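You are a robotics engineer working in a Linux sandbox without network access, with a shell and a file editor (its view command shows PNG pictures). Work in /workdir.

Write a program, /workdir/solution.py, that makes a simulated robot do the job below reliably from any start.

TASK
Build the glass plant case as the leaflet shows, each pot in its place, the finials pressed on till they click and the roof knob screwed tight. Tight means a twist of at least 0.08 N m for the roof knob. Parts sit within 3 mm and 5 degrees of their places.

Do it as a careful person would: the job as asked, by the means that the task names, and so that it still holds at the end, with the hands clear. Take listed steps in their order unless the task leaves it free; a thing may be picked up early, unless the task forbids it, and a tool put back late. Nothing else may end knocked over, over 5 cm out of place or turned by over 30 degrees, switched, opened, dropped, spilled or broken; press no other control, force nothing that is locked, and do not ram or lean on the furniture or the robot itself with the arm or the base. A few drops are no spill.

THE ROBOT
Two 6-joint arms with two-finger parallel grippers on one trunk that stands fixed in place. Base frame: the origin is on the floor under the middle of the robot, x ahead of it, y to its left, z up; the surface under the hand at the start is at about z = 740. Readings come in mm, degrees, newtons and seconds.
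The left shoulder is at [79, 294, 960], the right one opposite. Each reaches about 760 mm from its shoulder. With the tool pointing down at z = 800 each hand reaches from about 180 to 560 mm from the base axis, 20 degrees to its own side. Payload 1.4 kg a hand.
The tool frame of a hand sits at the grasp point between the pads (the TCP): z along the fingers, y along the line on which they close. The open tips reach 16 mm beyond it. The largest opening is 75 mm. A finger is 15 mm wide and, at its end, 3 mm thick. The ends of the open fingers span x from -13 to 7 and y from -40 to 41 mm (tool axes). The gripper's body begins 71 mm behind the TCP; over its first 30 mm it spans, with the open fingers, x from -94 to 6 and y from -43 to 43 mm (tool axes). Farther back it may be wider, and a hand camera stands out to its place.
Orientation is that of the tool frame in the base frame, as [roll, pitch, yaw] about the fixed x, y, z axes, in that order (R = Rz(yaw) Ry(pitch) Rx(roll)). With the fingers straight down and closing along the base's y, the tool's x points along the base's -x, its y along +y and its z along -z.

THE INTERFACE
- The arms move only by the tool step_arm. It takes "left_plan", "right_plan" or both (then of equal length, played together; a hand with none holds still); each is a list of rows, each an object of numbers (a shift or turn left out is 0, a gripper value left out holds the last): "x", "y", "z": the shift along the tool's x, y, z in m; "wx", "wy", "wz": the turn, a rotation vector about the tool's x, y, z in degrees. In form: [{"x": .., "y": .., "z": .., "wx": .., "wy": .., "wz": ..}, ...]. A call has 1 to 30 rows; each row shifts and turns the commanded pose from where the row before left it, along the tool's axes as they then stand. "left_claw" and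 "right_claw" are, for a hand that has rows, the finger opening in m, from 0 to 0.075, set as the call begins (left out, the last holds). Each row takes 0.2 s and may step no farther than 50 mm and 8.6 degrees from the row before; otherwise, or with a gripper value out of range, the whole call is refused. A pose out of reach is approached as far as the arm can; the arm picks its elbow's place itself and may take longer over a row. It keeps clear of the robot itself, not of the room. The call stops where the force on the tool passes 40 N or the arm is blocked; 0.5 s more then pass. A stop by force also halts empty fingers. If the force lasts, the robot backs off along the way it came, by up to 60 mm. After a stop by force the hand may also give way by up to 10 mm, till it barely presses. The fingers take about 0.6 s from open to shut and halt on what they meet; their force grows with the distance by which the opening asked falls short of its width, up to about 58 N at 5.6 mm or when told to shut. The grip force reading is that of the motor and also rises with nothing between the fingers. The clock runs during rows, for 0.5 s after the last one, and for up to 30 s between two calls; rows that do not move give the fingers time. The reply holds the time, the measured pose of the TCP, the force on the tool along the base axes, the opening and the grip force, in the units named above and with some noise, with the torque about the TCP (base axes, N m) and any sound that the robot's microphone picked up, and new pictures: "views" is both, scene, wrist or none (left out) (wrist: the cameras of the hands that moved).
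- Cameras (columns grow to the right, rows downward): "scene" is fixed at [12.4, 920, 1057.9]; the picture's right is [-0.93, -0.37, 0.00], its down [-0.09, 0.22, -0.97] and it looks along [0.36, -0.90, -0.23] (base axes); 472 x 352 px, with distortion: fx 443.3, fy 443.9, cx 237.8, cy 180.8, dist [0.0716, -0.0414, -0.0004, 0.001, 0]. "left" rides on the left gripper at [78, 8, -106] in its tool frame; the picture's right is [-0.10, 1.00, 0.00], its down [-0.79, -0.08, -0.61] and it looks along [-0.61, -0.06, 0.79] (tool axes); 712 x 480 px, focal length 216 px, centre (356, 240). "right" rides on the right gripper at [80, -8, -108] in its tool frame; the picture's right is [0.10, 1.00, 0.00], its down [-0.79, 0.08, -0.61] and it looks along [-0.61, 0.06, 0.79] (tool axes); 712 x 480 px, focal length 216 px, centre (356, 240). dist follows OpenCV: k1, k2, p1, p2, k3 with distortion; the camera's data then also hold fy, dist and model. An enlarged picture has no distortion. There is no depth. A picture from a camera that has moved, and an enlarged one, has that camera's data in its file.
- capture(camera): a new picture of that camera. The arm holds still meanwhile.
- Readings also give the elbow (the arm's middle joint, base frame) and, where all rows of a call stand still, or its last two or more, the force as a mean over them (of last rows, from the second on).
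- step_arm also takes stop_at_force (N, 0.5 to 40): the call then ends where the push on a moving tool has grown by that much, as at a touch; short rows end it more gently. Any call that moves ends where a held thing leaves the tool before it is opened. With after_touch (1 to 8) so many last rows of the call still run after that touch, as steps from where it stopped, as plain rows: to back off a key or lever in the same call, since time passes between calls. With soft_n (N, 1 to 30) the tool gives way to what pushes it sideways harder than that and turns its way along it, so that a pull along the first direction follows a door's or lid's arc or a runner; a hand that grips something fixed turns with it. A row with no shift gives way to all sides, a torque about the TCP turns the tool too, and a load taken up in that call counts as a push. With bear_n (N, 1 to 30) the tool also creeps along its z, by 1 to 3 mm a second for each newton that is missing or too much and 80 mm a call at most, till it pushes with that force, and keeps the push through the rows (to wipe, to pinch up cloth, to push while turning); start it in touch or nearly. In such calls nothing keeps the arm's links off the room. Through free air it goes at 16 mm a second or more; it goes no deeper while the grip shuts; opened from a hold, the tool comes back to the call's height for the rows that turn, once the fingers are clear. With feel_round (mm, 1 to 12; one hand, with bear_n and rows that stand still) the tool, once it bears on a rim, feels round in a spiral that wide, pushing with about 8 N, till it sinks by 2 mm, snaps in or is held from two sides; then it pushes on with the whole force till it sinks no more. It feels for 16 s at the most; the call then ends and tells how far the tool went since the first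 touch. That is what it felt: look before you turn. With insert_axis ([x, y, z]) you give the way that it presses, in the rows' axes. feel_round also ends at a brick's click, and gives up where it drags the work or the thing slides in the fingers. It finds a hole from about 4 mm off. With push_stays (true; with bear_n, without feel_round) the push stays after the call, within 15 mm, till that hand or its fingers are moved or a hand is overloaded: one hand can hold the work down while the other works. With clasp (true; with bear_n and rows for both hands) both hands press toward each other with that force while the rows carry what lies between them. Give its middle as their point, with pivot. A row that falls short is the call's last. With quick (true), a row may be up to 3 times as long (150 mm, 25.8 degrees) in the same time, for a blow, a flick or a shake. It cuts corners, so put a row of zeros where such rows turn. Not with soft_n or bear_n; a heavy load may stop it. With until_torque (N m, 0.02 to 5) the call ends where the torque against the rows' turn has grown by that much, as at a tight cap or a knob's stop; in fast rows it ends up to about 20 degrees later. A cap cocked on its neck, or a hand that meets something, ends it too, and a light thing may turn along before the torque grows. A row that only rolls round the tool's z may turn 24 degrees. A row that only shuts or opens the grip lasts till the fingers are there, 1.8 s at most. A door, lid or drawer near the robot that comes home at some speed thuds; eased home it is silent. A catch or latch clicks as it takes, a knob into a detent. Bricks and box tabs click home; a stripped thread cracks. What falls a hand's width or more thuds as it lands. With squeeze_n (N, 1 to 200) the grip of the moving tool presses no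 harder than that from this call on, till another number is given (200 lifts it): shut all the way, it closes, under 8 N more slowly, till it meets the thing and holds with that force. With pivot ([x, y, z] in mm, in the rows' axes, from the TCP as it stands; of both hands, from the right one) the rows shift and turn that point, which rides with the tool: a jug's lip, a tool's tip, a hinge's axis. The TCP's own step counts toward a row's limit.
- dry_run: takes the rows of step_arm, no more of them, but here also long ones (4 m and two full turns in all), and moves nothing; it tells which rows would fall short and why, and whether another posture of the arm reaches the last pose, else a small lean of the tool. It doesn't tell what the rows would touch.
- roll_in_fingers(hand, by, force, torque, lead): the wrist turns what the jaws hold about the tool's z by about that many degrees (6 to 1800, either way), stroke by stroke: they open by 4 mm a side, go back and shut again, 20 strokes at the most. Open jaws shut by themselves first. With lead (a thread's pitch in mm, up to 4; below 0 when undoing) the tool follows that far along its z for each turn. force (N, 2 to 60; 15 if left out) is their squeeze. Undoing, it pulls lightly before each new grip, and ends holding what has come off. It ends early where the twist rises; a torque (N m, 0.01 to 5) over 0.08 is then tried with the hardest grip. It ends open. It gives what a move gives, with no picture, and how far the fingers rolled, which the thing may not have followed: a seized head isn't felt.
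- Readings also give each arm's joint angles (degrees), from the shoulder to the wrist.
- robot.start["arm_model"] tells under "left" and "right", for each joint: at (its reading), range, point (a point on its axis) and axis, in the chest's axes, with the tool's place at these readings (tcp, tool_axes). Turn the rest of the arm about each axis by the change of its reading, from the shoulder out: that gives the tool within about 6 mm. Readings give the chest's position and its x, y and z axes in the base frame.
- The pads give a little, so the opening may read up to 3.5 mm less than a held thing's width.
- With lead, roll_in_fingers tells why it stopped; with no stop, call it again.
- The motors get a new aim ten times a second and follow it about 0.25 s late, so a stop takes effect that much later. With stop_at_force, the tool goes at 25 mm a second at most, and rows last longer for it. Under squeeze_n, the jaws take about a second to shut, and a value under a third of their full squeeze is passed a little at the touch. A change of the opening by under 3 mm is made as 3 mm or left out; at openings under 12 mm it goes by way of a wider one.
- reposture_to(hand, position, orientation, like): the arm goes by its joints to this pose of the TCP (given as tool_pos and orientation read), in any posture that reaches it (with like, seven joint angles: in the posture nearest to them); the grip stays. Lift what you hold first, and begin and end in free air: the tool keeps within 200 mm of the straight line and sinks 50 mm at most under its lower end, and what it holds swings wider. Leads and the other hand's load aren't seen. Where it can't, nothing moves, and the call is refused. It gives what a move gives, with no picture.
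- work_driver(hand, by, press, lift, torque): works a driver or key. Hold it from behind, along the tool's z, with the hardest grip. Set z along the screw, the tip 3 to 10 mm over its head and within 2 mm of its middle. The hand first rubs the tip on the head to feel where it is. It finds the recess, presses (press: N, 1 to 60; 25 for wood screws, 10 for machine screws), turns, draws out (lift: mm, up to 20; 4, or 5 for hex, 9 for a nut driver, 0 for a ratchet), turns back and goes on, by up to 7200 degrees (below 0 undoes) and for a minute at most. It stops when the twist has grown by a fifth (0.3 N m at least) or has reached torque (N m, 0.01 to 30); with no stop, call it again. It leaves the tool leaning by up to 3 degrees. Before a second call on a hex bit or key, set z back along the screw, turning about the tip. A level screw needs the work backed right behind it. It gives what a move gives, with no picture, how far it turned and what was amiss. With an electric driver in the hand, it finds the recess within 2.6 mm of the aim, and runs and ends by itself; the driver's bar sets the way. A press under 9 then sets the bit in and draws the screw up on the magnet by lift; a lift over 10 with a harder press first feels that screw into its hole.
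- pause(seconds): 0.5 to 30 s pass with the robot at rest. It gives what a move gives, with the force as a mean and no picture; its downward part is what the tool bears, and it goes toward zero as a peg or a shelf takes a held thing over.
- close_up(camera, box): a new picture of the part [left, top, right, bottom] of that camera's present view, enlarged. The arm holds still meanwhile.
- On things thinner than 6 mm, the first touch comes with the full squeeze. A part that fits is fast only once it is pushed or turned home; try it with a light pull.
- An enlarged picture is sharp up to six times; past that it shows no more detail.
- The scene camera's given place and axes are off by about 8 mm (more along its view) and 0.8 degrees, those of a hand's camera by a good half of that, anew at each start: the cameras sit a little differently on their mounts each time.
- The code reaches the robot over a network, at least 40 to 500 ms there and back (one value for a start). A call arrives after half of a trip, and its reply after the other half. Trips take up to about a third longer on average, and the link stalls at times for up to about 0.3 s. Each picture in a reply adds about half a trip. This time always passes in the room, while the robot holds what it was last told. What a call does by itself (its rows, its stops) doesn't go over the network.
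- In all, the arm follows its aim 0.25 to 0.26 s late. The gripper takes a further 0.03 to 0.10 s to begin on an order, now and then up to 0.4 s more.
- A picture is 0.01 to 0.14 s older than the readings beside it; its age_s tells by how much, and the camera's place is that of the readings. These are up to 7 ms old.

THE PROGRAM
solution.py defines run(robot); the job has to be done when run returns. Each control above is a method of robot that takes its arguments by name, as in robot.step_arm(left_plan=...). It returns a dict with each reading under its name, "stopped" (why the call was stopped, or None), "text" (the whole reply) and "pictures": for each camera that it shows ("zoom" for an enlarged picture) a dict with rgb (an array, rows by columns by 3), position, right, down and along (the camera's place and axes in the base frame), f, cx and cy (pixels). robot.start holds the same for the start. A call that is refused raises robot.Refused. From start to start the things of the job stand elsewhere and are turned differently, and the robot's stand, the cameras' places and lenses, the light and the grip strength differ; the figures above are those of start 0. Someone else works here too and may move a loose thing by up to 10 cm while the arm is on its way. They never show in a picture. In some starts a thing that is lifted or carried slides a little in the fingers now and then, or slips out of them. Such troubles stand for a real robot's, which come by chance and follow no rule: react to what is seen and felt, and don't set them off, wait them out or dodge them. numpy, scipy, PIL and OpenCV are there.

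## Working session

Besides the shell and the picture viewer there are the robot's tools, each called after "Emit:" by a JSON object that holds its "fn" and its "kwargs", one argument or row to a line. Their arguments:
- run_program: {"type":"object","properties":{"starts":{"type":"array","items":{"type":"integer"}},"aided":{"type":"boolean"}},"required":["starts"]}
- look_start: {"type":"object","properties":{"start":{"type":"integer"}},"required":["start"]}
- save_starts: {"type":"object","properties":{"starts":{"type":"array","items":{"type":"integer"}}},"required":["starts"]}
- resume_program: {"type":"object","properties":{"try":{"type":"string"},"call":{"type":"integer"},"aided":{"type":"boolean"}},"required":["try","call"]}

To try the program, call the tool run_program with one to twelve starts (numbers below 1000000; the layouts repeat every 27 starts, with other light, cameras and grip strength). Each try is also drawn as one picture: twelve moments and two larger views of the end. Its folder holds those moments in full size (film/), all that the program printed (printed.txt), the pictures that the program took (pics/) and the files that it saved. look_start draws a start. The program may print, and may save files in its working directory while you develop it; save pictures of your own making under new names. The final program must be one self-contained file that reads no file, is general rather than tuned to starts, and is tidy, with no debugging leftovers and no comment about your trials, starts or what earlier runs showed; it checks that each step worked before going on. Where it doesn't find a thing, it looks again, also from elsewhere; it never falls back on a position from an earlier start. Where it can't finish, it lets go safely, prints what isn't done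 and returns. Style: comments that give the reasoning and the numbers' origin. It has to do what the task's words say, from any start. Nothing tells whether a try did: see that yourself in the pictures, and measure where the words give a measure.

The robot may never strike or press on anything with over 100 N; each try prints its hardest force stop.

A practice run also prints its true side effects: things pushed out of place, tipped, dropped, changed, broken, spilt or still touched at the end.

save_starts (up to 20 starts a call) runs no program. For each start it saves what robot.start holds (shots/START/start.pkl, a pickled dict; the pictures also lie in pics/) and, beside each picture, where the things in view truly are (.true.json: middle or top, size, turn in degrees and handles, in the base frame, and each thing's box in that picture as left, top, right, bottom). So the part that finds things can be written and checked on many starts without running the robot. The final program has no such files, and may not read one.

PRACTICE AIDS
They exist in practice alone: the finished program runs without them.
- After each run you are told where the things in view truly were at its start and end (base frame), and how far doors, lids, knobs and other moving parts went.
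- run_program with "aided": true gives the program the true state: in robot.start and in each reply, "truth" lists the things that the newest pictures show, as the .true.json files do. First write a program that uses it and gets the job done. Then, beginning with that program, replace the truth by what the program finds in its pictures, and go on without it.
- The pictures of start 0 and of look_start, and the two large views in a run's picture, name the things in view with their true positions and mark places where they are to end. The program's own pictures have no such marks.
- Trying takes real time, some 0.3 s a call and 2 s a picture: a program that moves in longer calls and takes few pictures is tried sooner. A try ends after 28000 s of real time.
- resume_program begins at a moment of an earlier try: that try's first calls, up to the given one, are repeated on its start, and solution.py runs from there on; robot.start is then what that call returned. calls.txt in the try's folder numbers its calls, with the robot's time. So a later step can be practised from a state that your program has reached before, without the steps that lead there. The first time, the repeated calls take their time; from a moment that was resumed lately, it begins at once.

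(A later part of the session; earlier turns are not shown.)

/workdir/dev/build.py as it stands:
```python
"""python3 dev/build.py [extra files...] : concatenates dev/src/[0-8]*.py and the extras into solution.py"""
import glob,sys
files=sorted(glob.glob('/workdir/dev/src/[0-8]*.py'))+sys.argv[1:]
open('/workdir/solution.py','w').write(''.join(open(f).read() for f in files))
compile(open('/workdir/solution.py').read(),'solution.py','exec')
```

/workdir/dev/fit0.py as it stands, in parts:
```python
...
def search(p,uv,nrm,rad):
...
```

```bash
cd /workdir && cat dev/src/70_plan.py
```

```text
# ---------------------------------------------------------------------------------------------
# Planning: which hand takes a part in which way, and where the plinth has to stand for that
# ---------------------------------------------------------------------------------------------

LIFT = 26  # a part is lifted straight by this much: the holders' holes are up to 20 mm deep
THREAD = 5.2  # how far the knob sinks as it is screwed on, in about six turns
DETOUR = 0.9  # the cost of putting a part down on the way; an easy hold costs about 0.3


class Seat:
    """A place for a part, on the table or in a `base`.

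    entry:  how far above that place the part may first touch what guides it
    aim:    how well it has to be aimed there
    home:   a part that comes to rest lower than this is in; one that rests higher is caught
    guides: the kinds of things in the base that tell best where the place is
    """

    def __init__(self, local, base=None, entry=0.0, aim=0.8, home=3.5, guides=()):
        self.local, self.base = local, base
        self.entry, self.aim, self.home, self.guides = entry, aim, home, guides

    @property
    def pose(self):
        return self.base.pose @ self.local if self.base else self.local


class Leg:
    """One carry: the arm, its pose in the part's frame, its opening, and the seat with the spin
    about z at which the part arrives there. `choice` is the hold's place in a table of costs."""

    def __init__(self, arm, grip, opening, seat, spin=np.eye(4), choice=None):
        self.arm, self.grip, self.opening = arm, grip, opening
        self.seat, self.spin, self.choice = seat, spin, choice


def raked(thing, frames):
    """Where the middle of a small part ends when the frame that lies round it is moved there."""
    inside = np.clip(place_of(inverse(frames), thing.middle), (-57, -32, 0), (57, 32, 40))
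    return (frames[..., :3, :3] @ inside[..., None])[..., 0] + frames[..., :3, 3]


class Planner(Survey):
    def __init__(self, robot):
        super().__init__(robot)
        plinth = self.plinth
        self.kept_clear = []  # solids over the ways of the plinth and the rack
        self.coming = np.zeros((0, PLANES, 4))  # the room that the finished case will take
        self.rack_home = None  # where the rack stood before it was pulled
        self.rng = np.random.default_rng(0)
        self.sockets = [Seat(shift(x, y, 7), plinth, 17, home=6) for x, y in SOCKETS]
        # A pane has to pass the posts' pins, which end 131 mm above the plinth's top.
        groove = functools.partial(Seat, base=plinth, entry=131, home=5, guides=(PLINTH, POST))
        self.grooves = {LONG_PANE: [groove(shift(0, y, 24)) for y in (55, -55)],
                        SHORT_PANE: [groove(flat_pose(x, 0, 24, 90)) for x in (80, -80)]}
        self.pins = [Seat(shift(x, y, 144), plinth, 11, home=6, guides=(FRAME, POST)) for x, y in SOCKETS]
        self.seats = {GRID: Seat(shift(z=6), plinth, 18, 1.1),
                      FRAME: Seat(shift(z=134), plinth, 21, 1.0, guides=(POST,)),
                      ROOF: Seat(shift(z=137), plinth, 29, 1.1, 3, (FRAME,)),
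                      KNOB: Seat(shift(z=199.5 + THREAD), plinth, 3, 0.6, 1.3, (FRAME, FINIAL))}
        slots = [Seat(pane.local, self.rack, 20, home=6) for pane in self.panes]
        holes = [Seat(post.local, self.stand, 17, home=6) for post in self.posts]
        self.holes = {POST: holes + self.sockets, SHORT_PANE: slots[:2], LONG_PANE: slots[2:]}

    def ease(self, kind, poses, rise, solids=None):
        """Costs [pose, arm, spin, grip] of holding a thing at these poses: for joints near their
        limits, a leaning hand and, if solids are given, little room and a blocked view."""
        poses = np.reshape(poses, (-1, 4, 4))
        upright = lean_of(poses[0]) < 45
        spins = kind.spins if upright else kind.spins[:1]
        usable = kind.level | (not upright)
        tools = poses[:, None, None] @ spins[:, None] @ kind.grips[usable]
        path = np.array([tools, tools @ shift(z=-kind.back), raised(tools, rise)])
        costs = np.full((len(poses), 2, len(spins), len(usable)), np.inf)
        for index, arm in enumerate(self.arms):
            q = arm.joints_for(path)
            slack = arm.kin.slack(q).min(0)
            cost = np.where(slack > 1.5, np.exp(-np.abs(slack) / 7), np.inf) + ((180 - lean_of(tools)) / 90) ** 2
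            for opening in np.unique(kind.openings) if solids is not None else ():
                some = np.isfinite(cost) & (kind.openings[usable] == opening)
                if some.any():
                    room = self.clearance(arm, q[:, some], opening, solids).reshape(3, -1).min(0)
                    cost[some] += np.where(room > -1, 0.9 * np.exp(-np.abs(room + 1) / 4), np.inf)
                    # The camera stands farthest out and so strays most. It has to come near the
                    # table, but is kept off everything else where there is a choice.
                    eyes = place_of(path[:, some], arm.model.given_mount[:3, 3])
                    room = depth_outside(solids[1:], eyes).min(0) - 21
                    cost[some] += np.exp(-np.maximum(room, 0) / 6)
                    cost[some] += np.mean([hidden(solids, point, eyes[1], -1)
                                           for point in apply(poses[0], thinned(kind.shape.hull, 7))], 0)
            costs[:, index][..., usable] = cost
        costs[..., kind.exact:] += 0.15
        return costs + 0.6 * kind.askew

    def takeable(self, thing, solids):
        return np.isfinite(self.ease(thing.kind, thing.pose, LIFT, solids)).any()

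    def loose(self):
        """The parts that lie on the table by themselves."""
        return [thing for thing in self.things
                if len(thing.kind.grips) and not (thing.base or thing.lost or thing is self.plinth)]

    def is_free(self, seat):
        return all(norm(thing.pose[:3, 3] - seat.pose[:3, 3]) > 5 for thing in self.things)

    def ground(self, without=()):
        """The things on the table as plain boxes."""
        return [thing.shape.bounds @ inverse(thing.pose) for thing in self.things
                if not (thing in without or thing.base or thing.lost)]

    def spots(self, thing):
        """Free seats where a part may be put down and taken anew. Room that is kept clear is only
        used if there is no other."""
        holes = [seat for seat in self.holes.get(thing.kind, ()) if self.is_free(seat)]
        if thing.kind in self.holes and (thing.kind is not POST or thing.base in (self.stand, self.plinth)):
            return holes
        x, y, yaw = self.rng.uniform((200, -560, 0), (680, 600, 360), (16000, 3)).T
        yaw[::2] = 90 * np.round(yaw[::2] / 90)  # a large part fits best along the table's edge
        stances = np.array([thing.kind.stances[0], thing.stance(thing.pose)])
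        poses = flat_pose(x, y, TABLE, yaw) @ stances[self.rng.integers(0, 2, len(x))]
        poses = poses[norm(poses[:, :2, 3] - thing.pose[:2, 3], axis=1) > 15]
        for avoided in (self.ground([thing]), self.kept_clear):
            free = poses
            for point in (thing.shape.middle, *self.rng.permutation(thing.shape.filling)):
                points = footprint(place_of(free, point))
                free = free[(depth_outside(np.array(avoided), points) > 12) & (self.on_mat(points) > 3)]
            poses = free if len(free) > 2 or avoided is not self.kept_clear else poses
        return holes + [Seat(pose, aim=4, home=6) for pose in poses[:200]]

    def plan(self, thing, seat, detour=DETOUR, failed=(), held=None):
        """The next leg towards the seat: straight there, or to a spot where it can be taken in a
        better way or by the other hand. Without a seat, just to any free spot. The legs that have
        `failed` blur the costs, so that they are not tried over and over. `held` is the leg under way."""
        kind, now = thing.kind, self.solids([thing])
        later = now if seat else np.concatenate([now, self.coming])

        def costs_at(seat, solids=now):
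            costs = self.ease(kind, seat.pose, max(seat.entry + 12, LIFT), solids)[0]
            if seat is self.seats[KNOB]:  # the hand has to go on turning from there
                costs = costs + 0.15 * sum(np.isinf(np.roll(costs, spins, 1)) for spins in range(1, 11))
            if seat.base:
                costs[..., kind.exact:] = np.inf
            for leg in filter(None, failed):
                costs[leg.choice[0], :, leg.choice[2]] += 0.6 if leg.seat is seat else 0.15
            return costs + self.rng.uniform(0, 0.15 * len(failed), costs.shape)

        def exposure(pose):
            way = np.linspace(pose[:3, 3], seat.pose[:3, 3] if seat else pose[:3, 3], 12)
            return kind.brass * self.hazard(way).mean() * (norm(way[-1] - way[0]) + 50) / 250

        if held:
            here = np.full((2, kind.fold, len(kind.grips)), np.inf)
            here[held.choice] = 0
        else:
            here = costs_at(Seat(thing.pose))
        start, best = here.min(1), (np.inf,)
        if seat:
            there = costs_at(seat)
            end = there.min(1)
            best = ((start + end).min() + exposure(thing.pose), seat, there)

        def by_way_of(spot, costs):
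            hold = costs.min(-2)
            onward = (hold + end).min((-2, -1)) if seat else hold.min((-2, -1))
            # Where no single stop will do, one that gets the part into easy reach is a step ahead,
            # the more so if it can be stood upright from there.
            ahead = (hold + np.where(kind.level & (lean_of(kind.grips) > 120), 4, 6)).min((-2, -1))
            return (start + hold).min((-2, -1)) + np.minimum(onward, ahead) + detour + exposure(spot.pose)

        if not seat or best[0] > start.min() + end.min() + detour:
            spots = self.spots(thing)
            rough = [by_way_of(spot, self.ease(kind, spot.pose, LIFT)[0]) for spot in spots]
            for count, index in enumerate(np.argsort(rough)[:60]):
                costs = costs_at(spots[index], later)
                best = min(best, (by_way_of(spots[index], costs), spots[index], costs), key=lambda way: way[0])
                if count >= 8 and best[0] < 5:
                    break
        if not np.isfinite(best[0]):
            raise Trouble("no hand can carry the %s" % thing.name)
        _, seat, there = best
        arm, grip = np.unravel_index((start + there.min(1)).argmin(), start.shape)
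        first, last = here[arm, :, grip].argmin(), there[arm, :, grip].argmin()
        return Leg(self.arms[arm], kind.spins[first] @ kind.grips[grip], kind.openings[grip], seat,
                   kind.spins[last] @ inverse(kind.spins[first]), (arm, first, grip))

    def hardest(self, kind, seats):
        """Of the free seats the one that is hardest to reach: it goes first, while there is room."""
        seats = [seat for seat in seats if self.is_free(seat)]
        costs = self.ease(kind, [seat.pose for seat in seats], seats[0].entry + 12)
        waiting = [thing.pose for thing in self.things if thing.kind is kind and thing.base is not self.plinth]
        arm = self.ease(kind, waiting, LIFT).min((0, 2, 3)).argmin()
        return seats[costs[:, arm, :, :kind.exact].min((1, 2)).argmax()]

    def turnable(self, arm, tools, knob):
        q = arm.joints_for(tools)
        return (arm.kin.slack(q) > 2) & (self.clearance(arm, q, 40, self.solids([knob])) > 1)

    def stroke(self, knob):
        """The arm and the tool poses for the longest clockwise turn of the knob. The fingers are
        44 mm off the wrist's axis, so turning takes reach, of which a leaning hand has more. They
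        hold deep, since the knob will sink."""
        ways = []
        for arm, lean in itertools.product(self.arms, (0, 15, 30)):
            grip = pinches((0, 0, 18 - THREAD), 7, (lean,))[0] @ shift(x=3)
            tools = knob.pose @ turn(Z_AXIS, -np.arange(0, 540, 6)) @ grip
            fine = self.turnable(arm, tools, knob) & self.turnable(arm, tools @ shift(z=-KNOB.back), knob)
            for first in np.flatnonzero(fine[:60]):
                count = np.logical_and.accumulate(fine[first:first + 26]).sum()
                ways.append((6 * count - 2 * lean, arm, tools[first:first + count]))
        if not ways:
            raise Trouble("no hand can turn the knob")
        return max(ways, key=lambda way: way[0])[1:]

    def slide_leg(self, thing, handle, goal, solids):
        """The cost and the leg for sliding a thing to a goal by a handle that is part of it."""
        kind, poses = handle.kind, between(thing.pose, goal, np.linspace(0, 1, 3)) @ inverse(thing.pose) @ handle.pose
        costs = sum(self.ease(kind, pose, 0, solids)[0] for pose in poses)
        arm, spin, grip = np.unravel_index(costs.argmin(), costs.shape)
        return costs.min(), Leg(self.arms[arm], kind.spins[spin] @ kind.grips[grip], kind.openings[grip], Seat(goal))

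    def rake_way(self, thing, solids):
        """How the frame may serve to draw in a small part that lies out of reach: the seat at
        which it is laid round the part and the one to which it is pulled, or None."""
        base = min((arm.kin.base for arm in self.arms), key=lambda base: norm(thing.middle[:2] - base))
        yaw, x, y, aside, pull = combinations(range(0, 180, 15), (-43, 0, 43), (-21, 0, 21),
                                              range(-30, 31, 15), (60, 90))
        far = flat_pose(*thing.middle[:2], TABLE, yaw) @ shift(-x, -y)
        way = turn(Z_AXIS, bearing(base - thing.middle[:2]) + aside)[:, :3, 0] * pull[:, None]
        near = shift(*way.T) @ far
        drawn = norm(raked(thing, near)[:, :2] - base, axis=1)
        fits = drawn < 660
        for part in np.linspace(0, 1.2, 7):
            points = apply(shift(*part * way[fits].T) @ far[fits], rectangle(92, 67, 5, 8)[:, :3])
            fits[fits] = depth_outside(solids[1:], points).min(1, initial=99) > 9
        for index in np.flatnonzero(fits)[np.argsort(norm(far[fits, :2, 3] - base, axis=1))[:10]]:
            frame = Thing("frame", FRAME, far[index])
            if self.slide_leg(frame, frame, near[index], solids)[0] < 4:
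                return Seat(far[index], entry=2 * (thing.middle[2] - TABLE), aim=3, home=6), near[index]
        return None

    def rack_site(self):
        """Where the rack has to stand for the farthest pane in it, and to free the pots behind it;
        with the last pane it goes back. The wrist lies in the plane of a pane that the hand grips,
        so no lean of the hand helps with one that is out of reach."""
        now, family = self.rack.pose, self.family(self.rack)
        home = now if self.rack_home is None else self.rack_home
        pane = max(family[1:], key=lambda pane: pane.local[1, 3])
        pulls = np.arange(0, 200, 8)
        # A pull may end 14 mm short, since the pane rocks in its slot and the arm gives.
        sites, ends = (np.concatenate([[now], home @ shift(y=-ways)]) for ways in (pulls, np.maximum(pulls - 14, 0)))
        groove = self.hardest(pane.kind, self.grooves[pane.kind])
        there = np.minimum(self.ease(pane.kind, groove.pose, groove.entry + 12).min(2), 2)
        costs = (np.maximum(self.ease(pane.kind, ends @ pane.local, LIFT).min(2), 0.22) + there).min((1, 2))
        costs += gap(home, sites)[0] / (500 if family[2:] else 60) + 0.2 * (np.arange(len(sites)) > 0)
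        rack = np.concatenate([thing.shape.solids @ inverse(thing.pose) for thing in family]) @ now
        behind = [pot for pot in self.loose() if pot.kind is POT and place_of(inverse(home), pot.middle)[1] > 50]
        for index in np.argsort(costs):
            if all(self.takeable(pot, np.concatenate([self.FIXED, rack @ inverse(ends[index])])) for pot in behind):
                return sites[index]
        return sites[costs.argmin()]

    def swept(self, thing, goal):
        return list(thing.shape.bounds @ inverse(between(thing.pose, goal, np.linspace(0, 1, 8))))

    def in_the_way(self, thing, goal, room=10):
        solids = np.array(self.swept(thing, goal))
        others = [other for other in self.things if not (other is thing or other.base or other.lost)]
        return [other for other in others
                if depth_outside(solids, footprint(apply(other.pose, other.shape.filling))).min() < room]

    def site_costs(self, sites):
        """How hard the building is with the plinth at each of these poses."""
        if len(sites) > 120:
            return np.concatenate([self.site_costs(some) for some in np.array_split(sites, 2)])
        total = np.zeros(len(sites))
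        jobs = [(POST, self.sockets), *self.grooves.items(), (FINIAL, self.pins)]
        for kind, seats in jobs + [(kind, [self.seats[kind]]) for kind in (FRAME, ROOF, KNOB)]:
            # Panes can't be handed over, and posts only by way of a socket.
            holder = {POST: self.stand, LONG_PANE: self.rack, SHORT_PANE: self.rack}.get(kind)
            extra = np.zeros(2)
            if holder:
                farther = np.argmax([norm(holder.middle[:2] - arm.kin.base) for arm in self.arms])
                extra[farther] = 1 if kind is POST else 9
            for seat in seats:
                costs = self.ease(kind.sparse, sites @ seat.local, seat.entry + 12).min((2, 3))
                # A seat that is only just in reach may turn out not to be.
                total += np.minimum((costs + 3 * np.maximum(costs - 0.4, 0) + extra).min(1), 9)
        return total

    def best_site(self, stuck):
        """Where the plinth should stand, and the leg that drags it there (None if it does).
        Things in the way can be put aside, except those that are `stuck`."""
        plinth, now = self.plinth, self.plinth.pose
        x, y, spin = combinations(range(280, 470, 20), range(-60, 260, 24), range(-36, 37, 12))
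        sites = flat_pose(x, y, TABLE, yaw_of(now) + spin)
        holders = self.swept(self.rack, self.rack_site())
        holders += [thing.shape.bounds @ inverse(thing.pose) for thing in (self.stand, self.easel)]
        points = apply(sites, plinth.shape.filling[plinth.shape.filling[:, 2] < 5] + (0, 0, 5))
        room, inside = depth_outside(np.array(holders), points).min(1), self.on_mat(points).min(1)

        # Pulled by a wall, the plinth swings round like a trailer; its weight bears about 100 mm
        # from its middle. A hold will do if that swing is about the wanted one.
        holds = (PLINTH.spins[:, None] @ PLINTH.grips).reshape(-1, 4, 4)
        held = place_of(holds, (0, 0, 7))
        lever, way = held @ now[:3, :3].T, apply(sites, held) - apply(now, held)
        before, length = wrapped(bearing(lever) - bearing(way)), norm(lever[:, :2], axis=1)
        decay = np.exp(-norm(way, axis=2) * length / (length ** 2 + 100 ** 2))
        swing = 2 * np.degrees(np.arctan(np.tan(np.radians(before) / 2) * decay)) - before
        awkward = ((swing - spin[:, None]) / 8) ** 2 + (before / 110) ** 4

        keep = (room > 12) & (inside > -22) & (awkward.min(1) < 1.5)  # the table has a rim beyond the mat
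        keep &= (gap(now, sites)[0] > 18) | (spin != 0)  # a drag is not more exact than that
        sites, awkward = sites[keep], awkward[keep]
        costs = (self.site_costs(sites) + gap(now, sites)[0] / 250 + np.exp(-room[keep] / 20)
                 + np.maximum(-inside[keep], 0) / 30)
        best = (self.site_costs(now[None])[0] - 0.7, None)
        here = self.ease(PLINTH, now, 0, self.solids([plinth]))[0].reshape(2, -1)
        for index in np.argsort(costs)[:40]:
            site = sites[index]
            others = self.in_the_way(plinth, site)
            cost = costs[index] + sum(np.inf if other in stuck else 0.3 + other.shape.radius / 100
                                      for other in others)
            if cost < best[0]:
                there = self.ease(PLINTH, site, 0, self.solids([plinth] + others))[0].reshape(2, -1)
                hold = here + there + awkward[index]
                arm, grip = np.unravel_index(hold.argmin(), hold.shape)
                leg = Leg(self.arms[arm], holds[grip], PLINTH.openings[0], Seat(site))
                best = min(best, (cost + hold.min() / 2, leg), key=lambda way: way[0])
        return best[1]
```

```bash
cd /workdir/dev && cat allmock.sh && python3 build.py && cp -r src src_v13 && (time ./allmock.sh tight=1 > /tmp/all1.txt 2>&1); tail -80 /tmp/all1.txt | cut -c1-200
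```

```text
#!/bin/bash
# allmock.sh [options]: all 27 layouts on both CPUs
cd /workdir/dev
python3 mock.py "$@" $(seq 0 2 26) > /tmp/ma.txt 2>&1 &
python3 mock.py "$@" $(seq 1 2 25) > /tmp/mb.txt 2>&1; wait; cat /tmp/ma.txt /tmp/mb.txt
0 OK | sim 1120 pics 135 cpu 38 site [340.  36.] -1 rack 0 drags plin | fin8 gri1 pot4 pos4 pan4 fra1 roo1 kno1
      2:<griB l8 3 ; 3:<potB l0 5 ; 12:<panB l19 4 ; 13:<panB l19 4 ; 14:<panB l23 4 ; 14:>panB l23 4 ; 15:>panB l23 4 ; 18:<finB l31 4
2 OK | sim 1148 pics 144 cpu 34 site [441. 203.] 90 rack 0 drags pane pane | fra2 gri1 pot4 kno2 pos5 pan4 fin6 roo1
      12:drag hits plinth ; 12:<panB l25 3 ; 13:<panB l19 4 ; 14:<panB l23 4 ; 14:>panB l23 4 ; 15:drag hits plinth ; 15:>panB l23 4
4 OK | sim 1247 pics 153 cpu 53 site [360. 108.] 177 rack 0 drags plin fram pane pane | kno2 pot5 gri1 roo2 fra2 fin7 pos4 pan4
      7:<finC l46 3 ; 7:>finC l46 5 ; 12:<panB l19 4 ; 13:<panB l19 4 ; 14:<panB l23 4 ; 14:>panB l23 4 ; 15:>panB l23 4 ; 19:<finB l31 4
6 OK | sim 1154 pics 141 cpu 40 site [400.  36.] -161 rack 0 drags plin | fra2 pot5 gri1 pos4 pan4 fin8 roo1 kno1
      12:<panB l30 1 ; 13:<panB l19 4 ; 14:<panB l27 2 ; 14:>panB l27 4 ; 15:>panB l23 4 ; 21:<finB l35 3
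8 OK | sim 1090 pics 135 cpu 32 site [340. -36.] 4 rack 0 drags plin | gri2 pot4 pos4 pan4 fra1 fin7 roo1 kno1
      1:>griB l15 6 ; 12:<panB l25 3 ; 13:<panB l19 4 ; 14:<panB l27 2 ; 14:>panB l27 4 ; 15:>panB l23 4 ; 18:>finB l40 2
10 OK | sim 1118 pics 135 cpu 29 site [347.  96.] 173 rack 0 drags | gri1 pot4 pos4 pan4 fra1 fin8 roo1 kno2
      12:<panB l19 4 ; 13:<panB l19 4 ; 14:<panB l23 4 ; 14:>panB l23 4 ; 15:>panB l23 4
12 OK | sim 1154 pics 143 cpu 30 site [420.  84.] 109 rack 0 drags plin pane pane | gri1 pot4 kno2 pos4 pan4 fra1 fin6 roo2
      12:<panB l25 3 ; 13:<panB l19 4 ; 14:<panB l27 2 ; 14:>panB l27 4 ; 15:>panB l27 4 ; 19:<finB l20 5 ; 20:<finB l31 3
14 OK | sim 1147 pics 136 cpu 28 site [380.  84.] 96 rack 0 drags plin pane pane | gri1 pot4 fin7 pos4 pan4 fra1 roo1 kno1
      12:<panB l19 4 ; 13:<panB l19 4 ; 14:<panB l23 4 ; 14:>panB l23 4 ; 15:>panB l23 4
16 OK | sim 1094 pics 137 cpu 24 site [365. -16.] -89 rack 0 drags pane pane | gri1 pot4 kno2 pos4 pan4 fra1 fin~1 fin6 roo1
      7:<knoB l0 5 ; 12:<panB l25 3 ; 13:<panB l19 4 ; 14:<panB l27 2 ; 14:>panB l27 4 ; 15:>panB l23 4 ; 18:<finB l20 5 ; 19:>finB l20 2
18 OK | sim 1118 pics 134 cpu 32 site [380.  84.] -1 rack 0 drags plin | pot5 gri1 pos4 pan4 fra1 fin7 roo1 kno1
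      8:<posB l56 6 ; 12:<panB l19 4 ; 13:<panB l19 4 ; 14:<panB l23 4 ; 14:>panB l23 4 ; 15:>panB l23 4 ; 19:<finC l45 -1 ; 21:<finB l46 5 ; 21:<finB l31 6
20 OK | sim 1093 pics 134 cpu 31 site [340. -36.] 180 rack 0 drags plin | kno2 gri1 pot4 pos4 pan4 fra1 fin6 fin~1 roo1
      1:<knoB l40 2 ; 2:<griB l0 0 ; 12:<panB l25 3 ; 13:<panB l19 4 ; 14:<panB l27 2 ; 14:>panB l27 4 ; 15:>panB l23 4 ; 18:<finB l20 4 ; 18:>finB l20 6 ; 18:<finB l50 4 ; 19:>finB l15 3 ; 20:<finC l
22 OK | sim 1075 pics 131 cpu 28 site [378. 136.] -93 rack 0 drags | gri1 pot4 kno2 pos4 pan4 fra1 fin7 roo1
      6:<potB l30 -1 ; 12:<panB l19 4 ; 13:<panB l19 4 ; 14:<panB l23 4 ; 14:>panB l23 4 ; 15:>panB l23 4 ; 18:<finB l31 5
24 OK | sim 1142 pics 138 cpu 28 site [340.  36.] -83 rack 0 drags plin | gri1 pot5 pos4 pan4 fra1 fin8 roo1 kno1
      12:<panB l19 4 ; 13:<panB l19 4 ; 14:<panB l23 4 ; 14:>panB l23 4 ; 15:>panB l23 4 ; 18:<finB l20 5 ; 19:<finB l31 1
26 OK | sim 1196 pics 146 cpu 44 site [360. 108.] 85 rack 0 drags plin pane pane | kno2 pot6 gri1 pos4 pan4 fra1 fin6 fin~1 roo1
      12:<panB l19 4 ; 13:<panB l19 4 ; 14:<panB l23 4 ; 14:>panB l23 4 ; 15:>panB l23 4 ; 19:<finB l0 7 ; 20:<finB l31 2
1 OK | sim 1192 pics 144 cpu 51 site [360.  84.] 95 rack 0 drags plin pane pane | kno2 pot5 fin7 gri1 pos4 pan4 fra1 roo1
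      12:<panB l19 4 ; 13:<panB l19 4 ; 14:<panB l23 4 ; 14:>panB l23 4 ; 15:>panB l23 4 ; 19:>finB l40 2 ; 20:<finB l20 5 ; 21:<finB l50 5
3 OK | sim 1030 pics 128 cpu 29 site [329.  -7.] 88 rack 0 drags | gri1 pot4 pos4 pan4 fra1 fin7 roo1 kno1
      12:<panB l19 4 ; 13:<panB l19 4 ; 14:<panB l27 2 ; 14:>panB l27 4 ; 15:>panB l23 4 ; 18:>finB l30 -0 ; 18:<finB l50 4 ; 19:<finB l31 5 ; 23:<knoB l30 5
5 OK | sim 1183 pics 144 cpu 45 site [360. 132.] 89 rack 0 drags plin pane pane | fra2 pot5 gri1 pos4 kno2 pan4 fin6 roo1
      12:<panB l19 4 ; 13:<panB l19 4 ; 14:<panB l23 4 ; 14:>panB l23 4 ; 15:>panB l23 4 ; 20:>finB l40 2
7 OK | sim 1141 pics 141 cpu 40 site [380.  36.] -170 rack 0 drags plin pane pane | kno2 gri1 pot4 pos4 pan4 fra1 fin7 roo1
      12:<panB l25 3 ; 13:<panB l19 4 ; 14:<panB l23 4 ; 14:>panB l23 4 ; 15:>panB l23 4 ; 20:<finB l50 5
9 OK | sim 1155 pics 142 cpu 37 site [380.  12.] 90 rack 0 drags plin pane pane | pot6 gri1 pos4 pan4 fra1 fin5 roo2 kno1
      12:<panB l25 3 ; 13:<panB l19 4 ; 14:<panB l27 2 ; 14:>panB l27 4 ; 15:>panB l23 4 ; 18:<finB l31 2 ; 19:<finC l45 2
11 OK | sim 1086 pics 131 cpu 28 site [296.  67.] 119 rack 0 drags | pot5 gri1 pos4 pan4 fra1 fin7 roo1 kno1
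      12:<panB l19 4 ; 13:<panB l19 4 ; 14:<panB l23 4 ; 14:>panB l23 4 ; 15:>panB l23 4
13 OK | sim 1181 pics 144 cpu 36 site [380.  84.] -2 rack 0 drags plin pane pane | pot5 gri1 pos4 pan4 fra1 fin7 roo1 kno2
      12:<panB l19 4 ; 13:<panB l19 4 ; 14:<panB l27 2 ; 14:>panB l27 4 ; 15:>panB l23 4 ; 21:<finC l46 3 ; 21:<finB l31 4
15 OK | sim 1148 pics 145 cpu 29 site [ 418. -110.] 84 rack 0 drags pane pane pane pane | gri1 pot5 pos4 pan4 fra1 fin6 fin~1 roo1 kno1
      6:<potb l48 7 ; 12:<panB l25 3 ; 13:<panB l25 3 ; 14:<panB l23 4 ; 14:>panB l23 4 ; 15:>panB l27 4 ; 18:>finB l40 2 ; 19:<finC l45 6 ; 23:<knoB l40 3
17 OK | sim 1081 pics 132 cpu 27 site [360.  42.] -101 rack 0 drags | gri1 pot4 kno2 pos4 pan4 fra1 fin7 roo1
      12:<panB l25 3 ; 13:<panB l19 4 ; 14:<panB l23 4 ; 14:>panB l23 4 ; 15:>panB l23 4 ; 18:<finB l31 3 ; 21:<finB l20 5
19 OK | sim 1099 pics 140 cpu 28 site [320.  60.] 81 rack 0 drags plin pane pane | gri1 pot4 pos4 pan4 fra1 fin8 roo1 kno1
      5:>potC l30 4 ; 6:>potB l15 5 ; 12:<panB l19 4 ; 13:<panB l19 4 ; 14:<panB l23 4 ; 14:>panB l23 4 ; 15:>panB l23 4 ; 18:<finB l31 3 ; 21:<finB l0 6
21 OK | sim 1191 pics 143 cpu 28 site [420.  60.] -162 rack 0 drags plin pane pane | gri1 pot5 pos4 pan4 fra1 fin7 fin~1 roo1 kno1
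      12:<panB l25 3 ; 13:<panB l19 4 ; 14:<panB l27 2 ; 14:>panB l27 4 ; 15:>panB l23 4
23 OK | sim 1075 pics 133 cpu 27 site [380. -12.] 86 rack 0 drags plin | gri1 pot4 pos4 pan4 fra1 fin7 roo1 kno1
      12:<panB l25 3 ; 13:<panB l19 4 ; 14:<panB l27 2 ; 14:>panB l27 4 ; 15:>panB l23 4 ; 18:>finB l40 2 ; 21:<finB l31 7
25 OK | sim 1105 pics 135 cpu 26 site [387. 150.] -90 rack 0 drags | gri1 pot4 pos4 pan4 fra1 fin8 roo2 kno1
      8:<posB l46 6 ; 12:<panB l19 4 ; 13:<panB l19 4 ; 14:<panB l23 4 ; 14:>panB l23 4 ; 15:>panB l23 4
real	7m58.841s
user	15m0.373s
sys	0m2.622s
```

```bash
cd /workdir/dev && for f in /tmp/all0.txt /tmp/all1.txt; do echo $f; grep -c " OK " $f; grep -oE "[<>][a-z]{3}C l[0-9]+ -?[0-9]+" $f | wc -l; grep -oE "[<>][a-z]{3}C l[0-9]+ -?[0-9]+" $f | tr '\n' ';'; echo; grep " OK " $f | sed 's/.*| //' | tr ' ' '\n' | grep -oE "[0-9]+$" | paste -sd+ | bc; done; awk 'length>120' ../solution.py | wc -l; wc -l ../solution.py
```

```text
/tmp/all0.txt
27
23
<finC l45 7;<finC l35 5;<fraC l44 5;<finC l46 3;<finC l20 5;<finC l50 -1;>finC l59 3;<panC l23 3;<finC l45 -1;<griC l8 6;<finC l50 3;<finC l45 5;<panC l23 2;<finC l45 4;>finC l59 4;<finC l45 2;<finC l45 0;<finC l46 3;<finC l50 5;<finC l20 6;>potC l30 4;<panC l23 3;<finC l50 -1;
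/tmp/all1.txt
27
9
<finC l46 3;>finC l46 5;<finC l45 -1;<finC l50 3;<finC l45 5;<finC l45 2;<finC l46 3;<finC l45 6;>potC l30 4;
0
2695 ../solution.py
bash: bc: command not found
bash: bc: command not found
```

```bash
cd /workdir/dev && python3 - <<'E'
import re
for f in ('/tmp/all0.txt','/tmp/all1.txt'):
    t=0; sim=0
    for l in open(f):
        if ' OK ' in l:
            t+=sum(int(x) for x in re.findall(r'[a-z~](\d+)',l.split('|')[-1])); sim+=int(re.search(r'sim (\d+)',l).group(1))
    print(f,t,sim)
E
grep -n "dev\|open(\|pickle\|truth" ../solution.py | head; head -20 ../solution.py
```

```text
/tmp/all0.txt 660 30458
/tmp/all1.txt 660 30563
"""Builds the glass plant case as its leaflet shows."""

import contextlib
import copy
import functools
import itertools

import cv2
import numpy as np
from numpy.linalg import norm
from scipy.optimize import least_squares
from scipy.sparse.csgraph import dijkstra
from scipy.spatial.transform import Rotation


# ---------------------------------------------------------------------------------------------
# Geometry. Lengths are in mm and angles in degrees. A pose is a 4 x 4 matrix, or a stack of them.
# ---------------------------------------------------------------------------------------------

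X_AXIS, Y_AXIS, Z_AXIS = np.eye(3)
```

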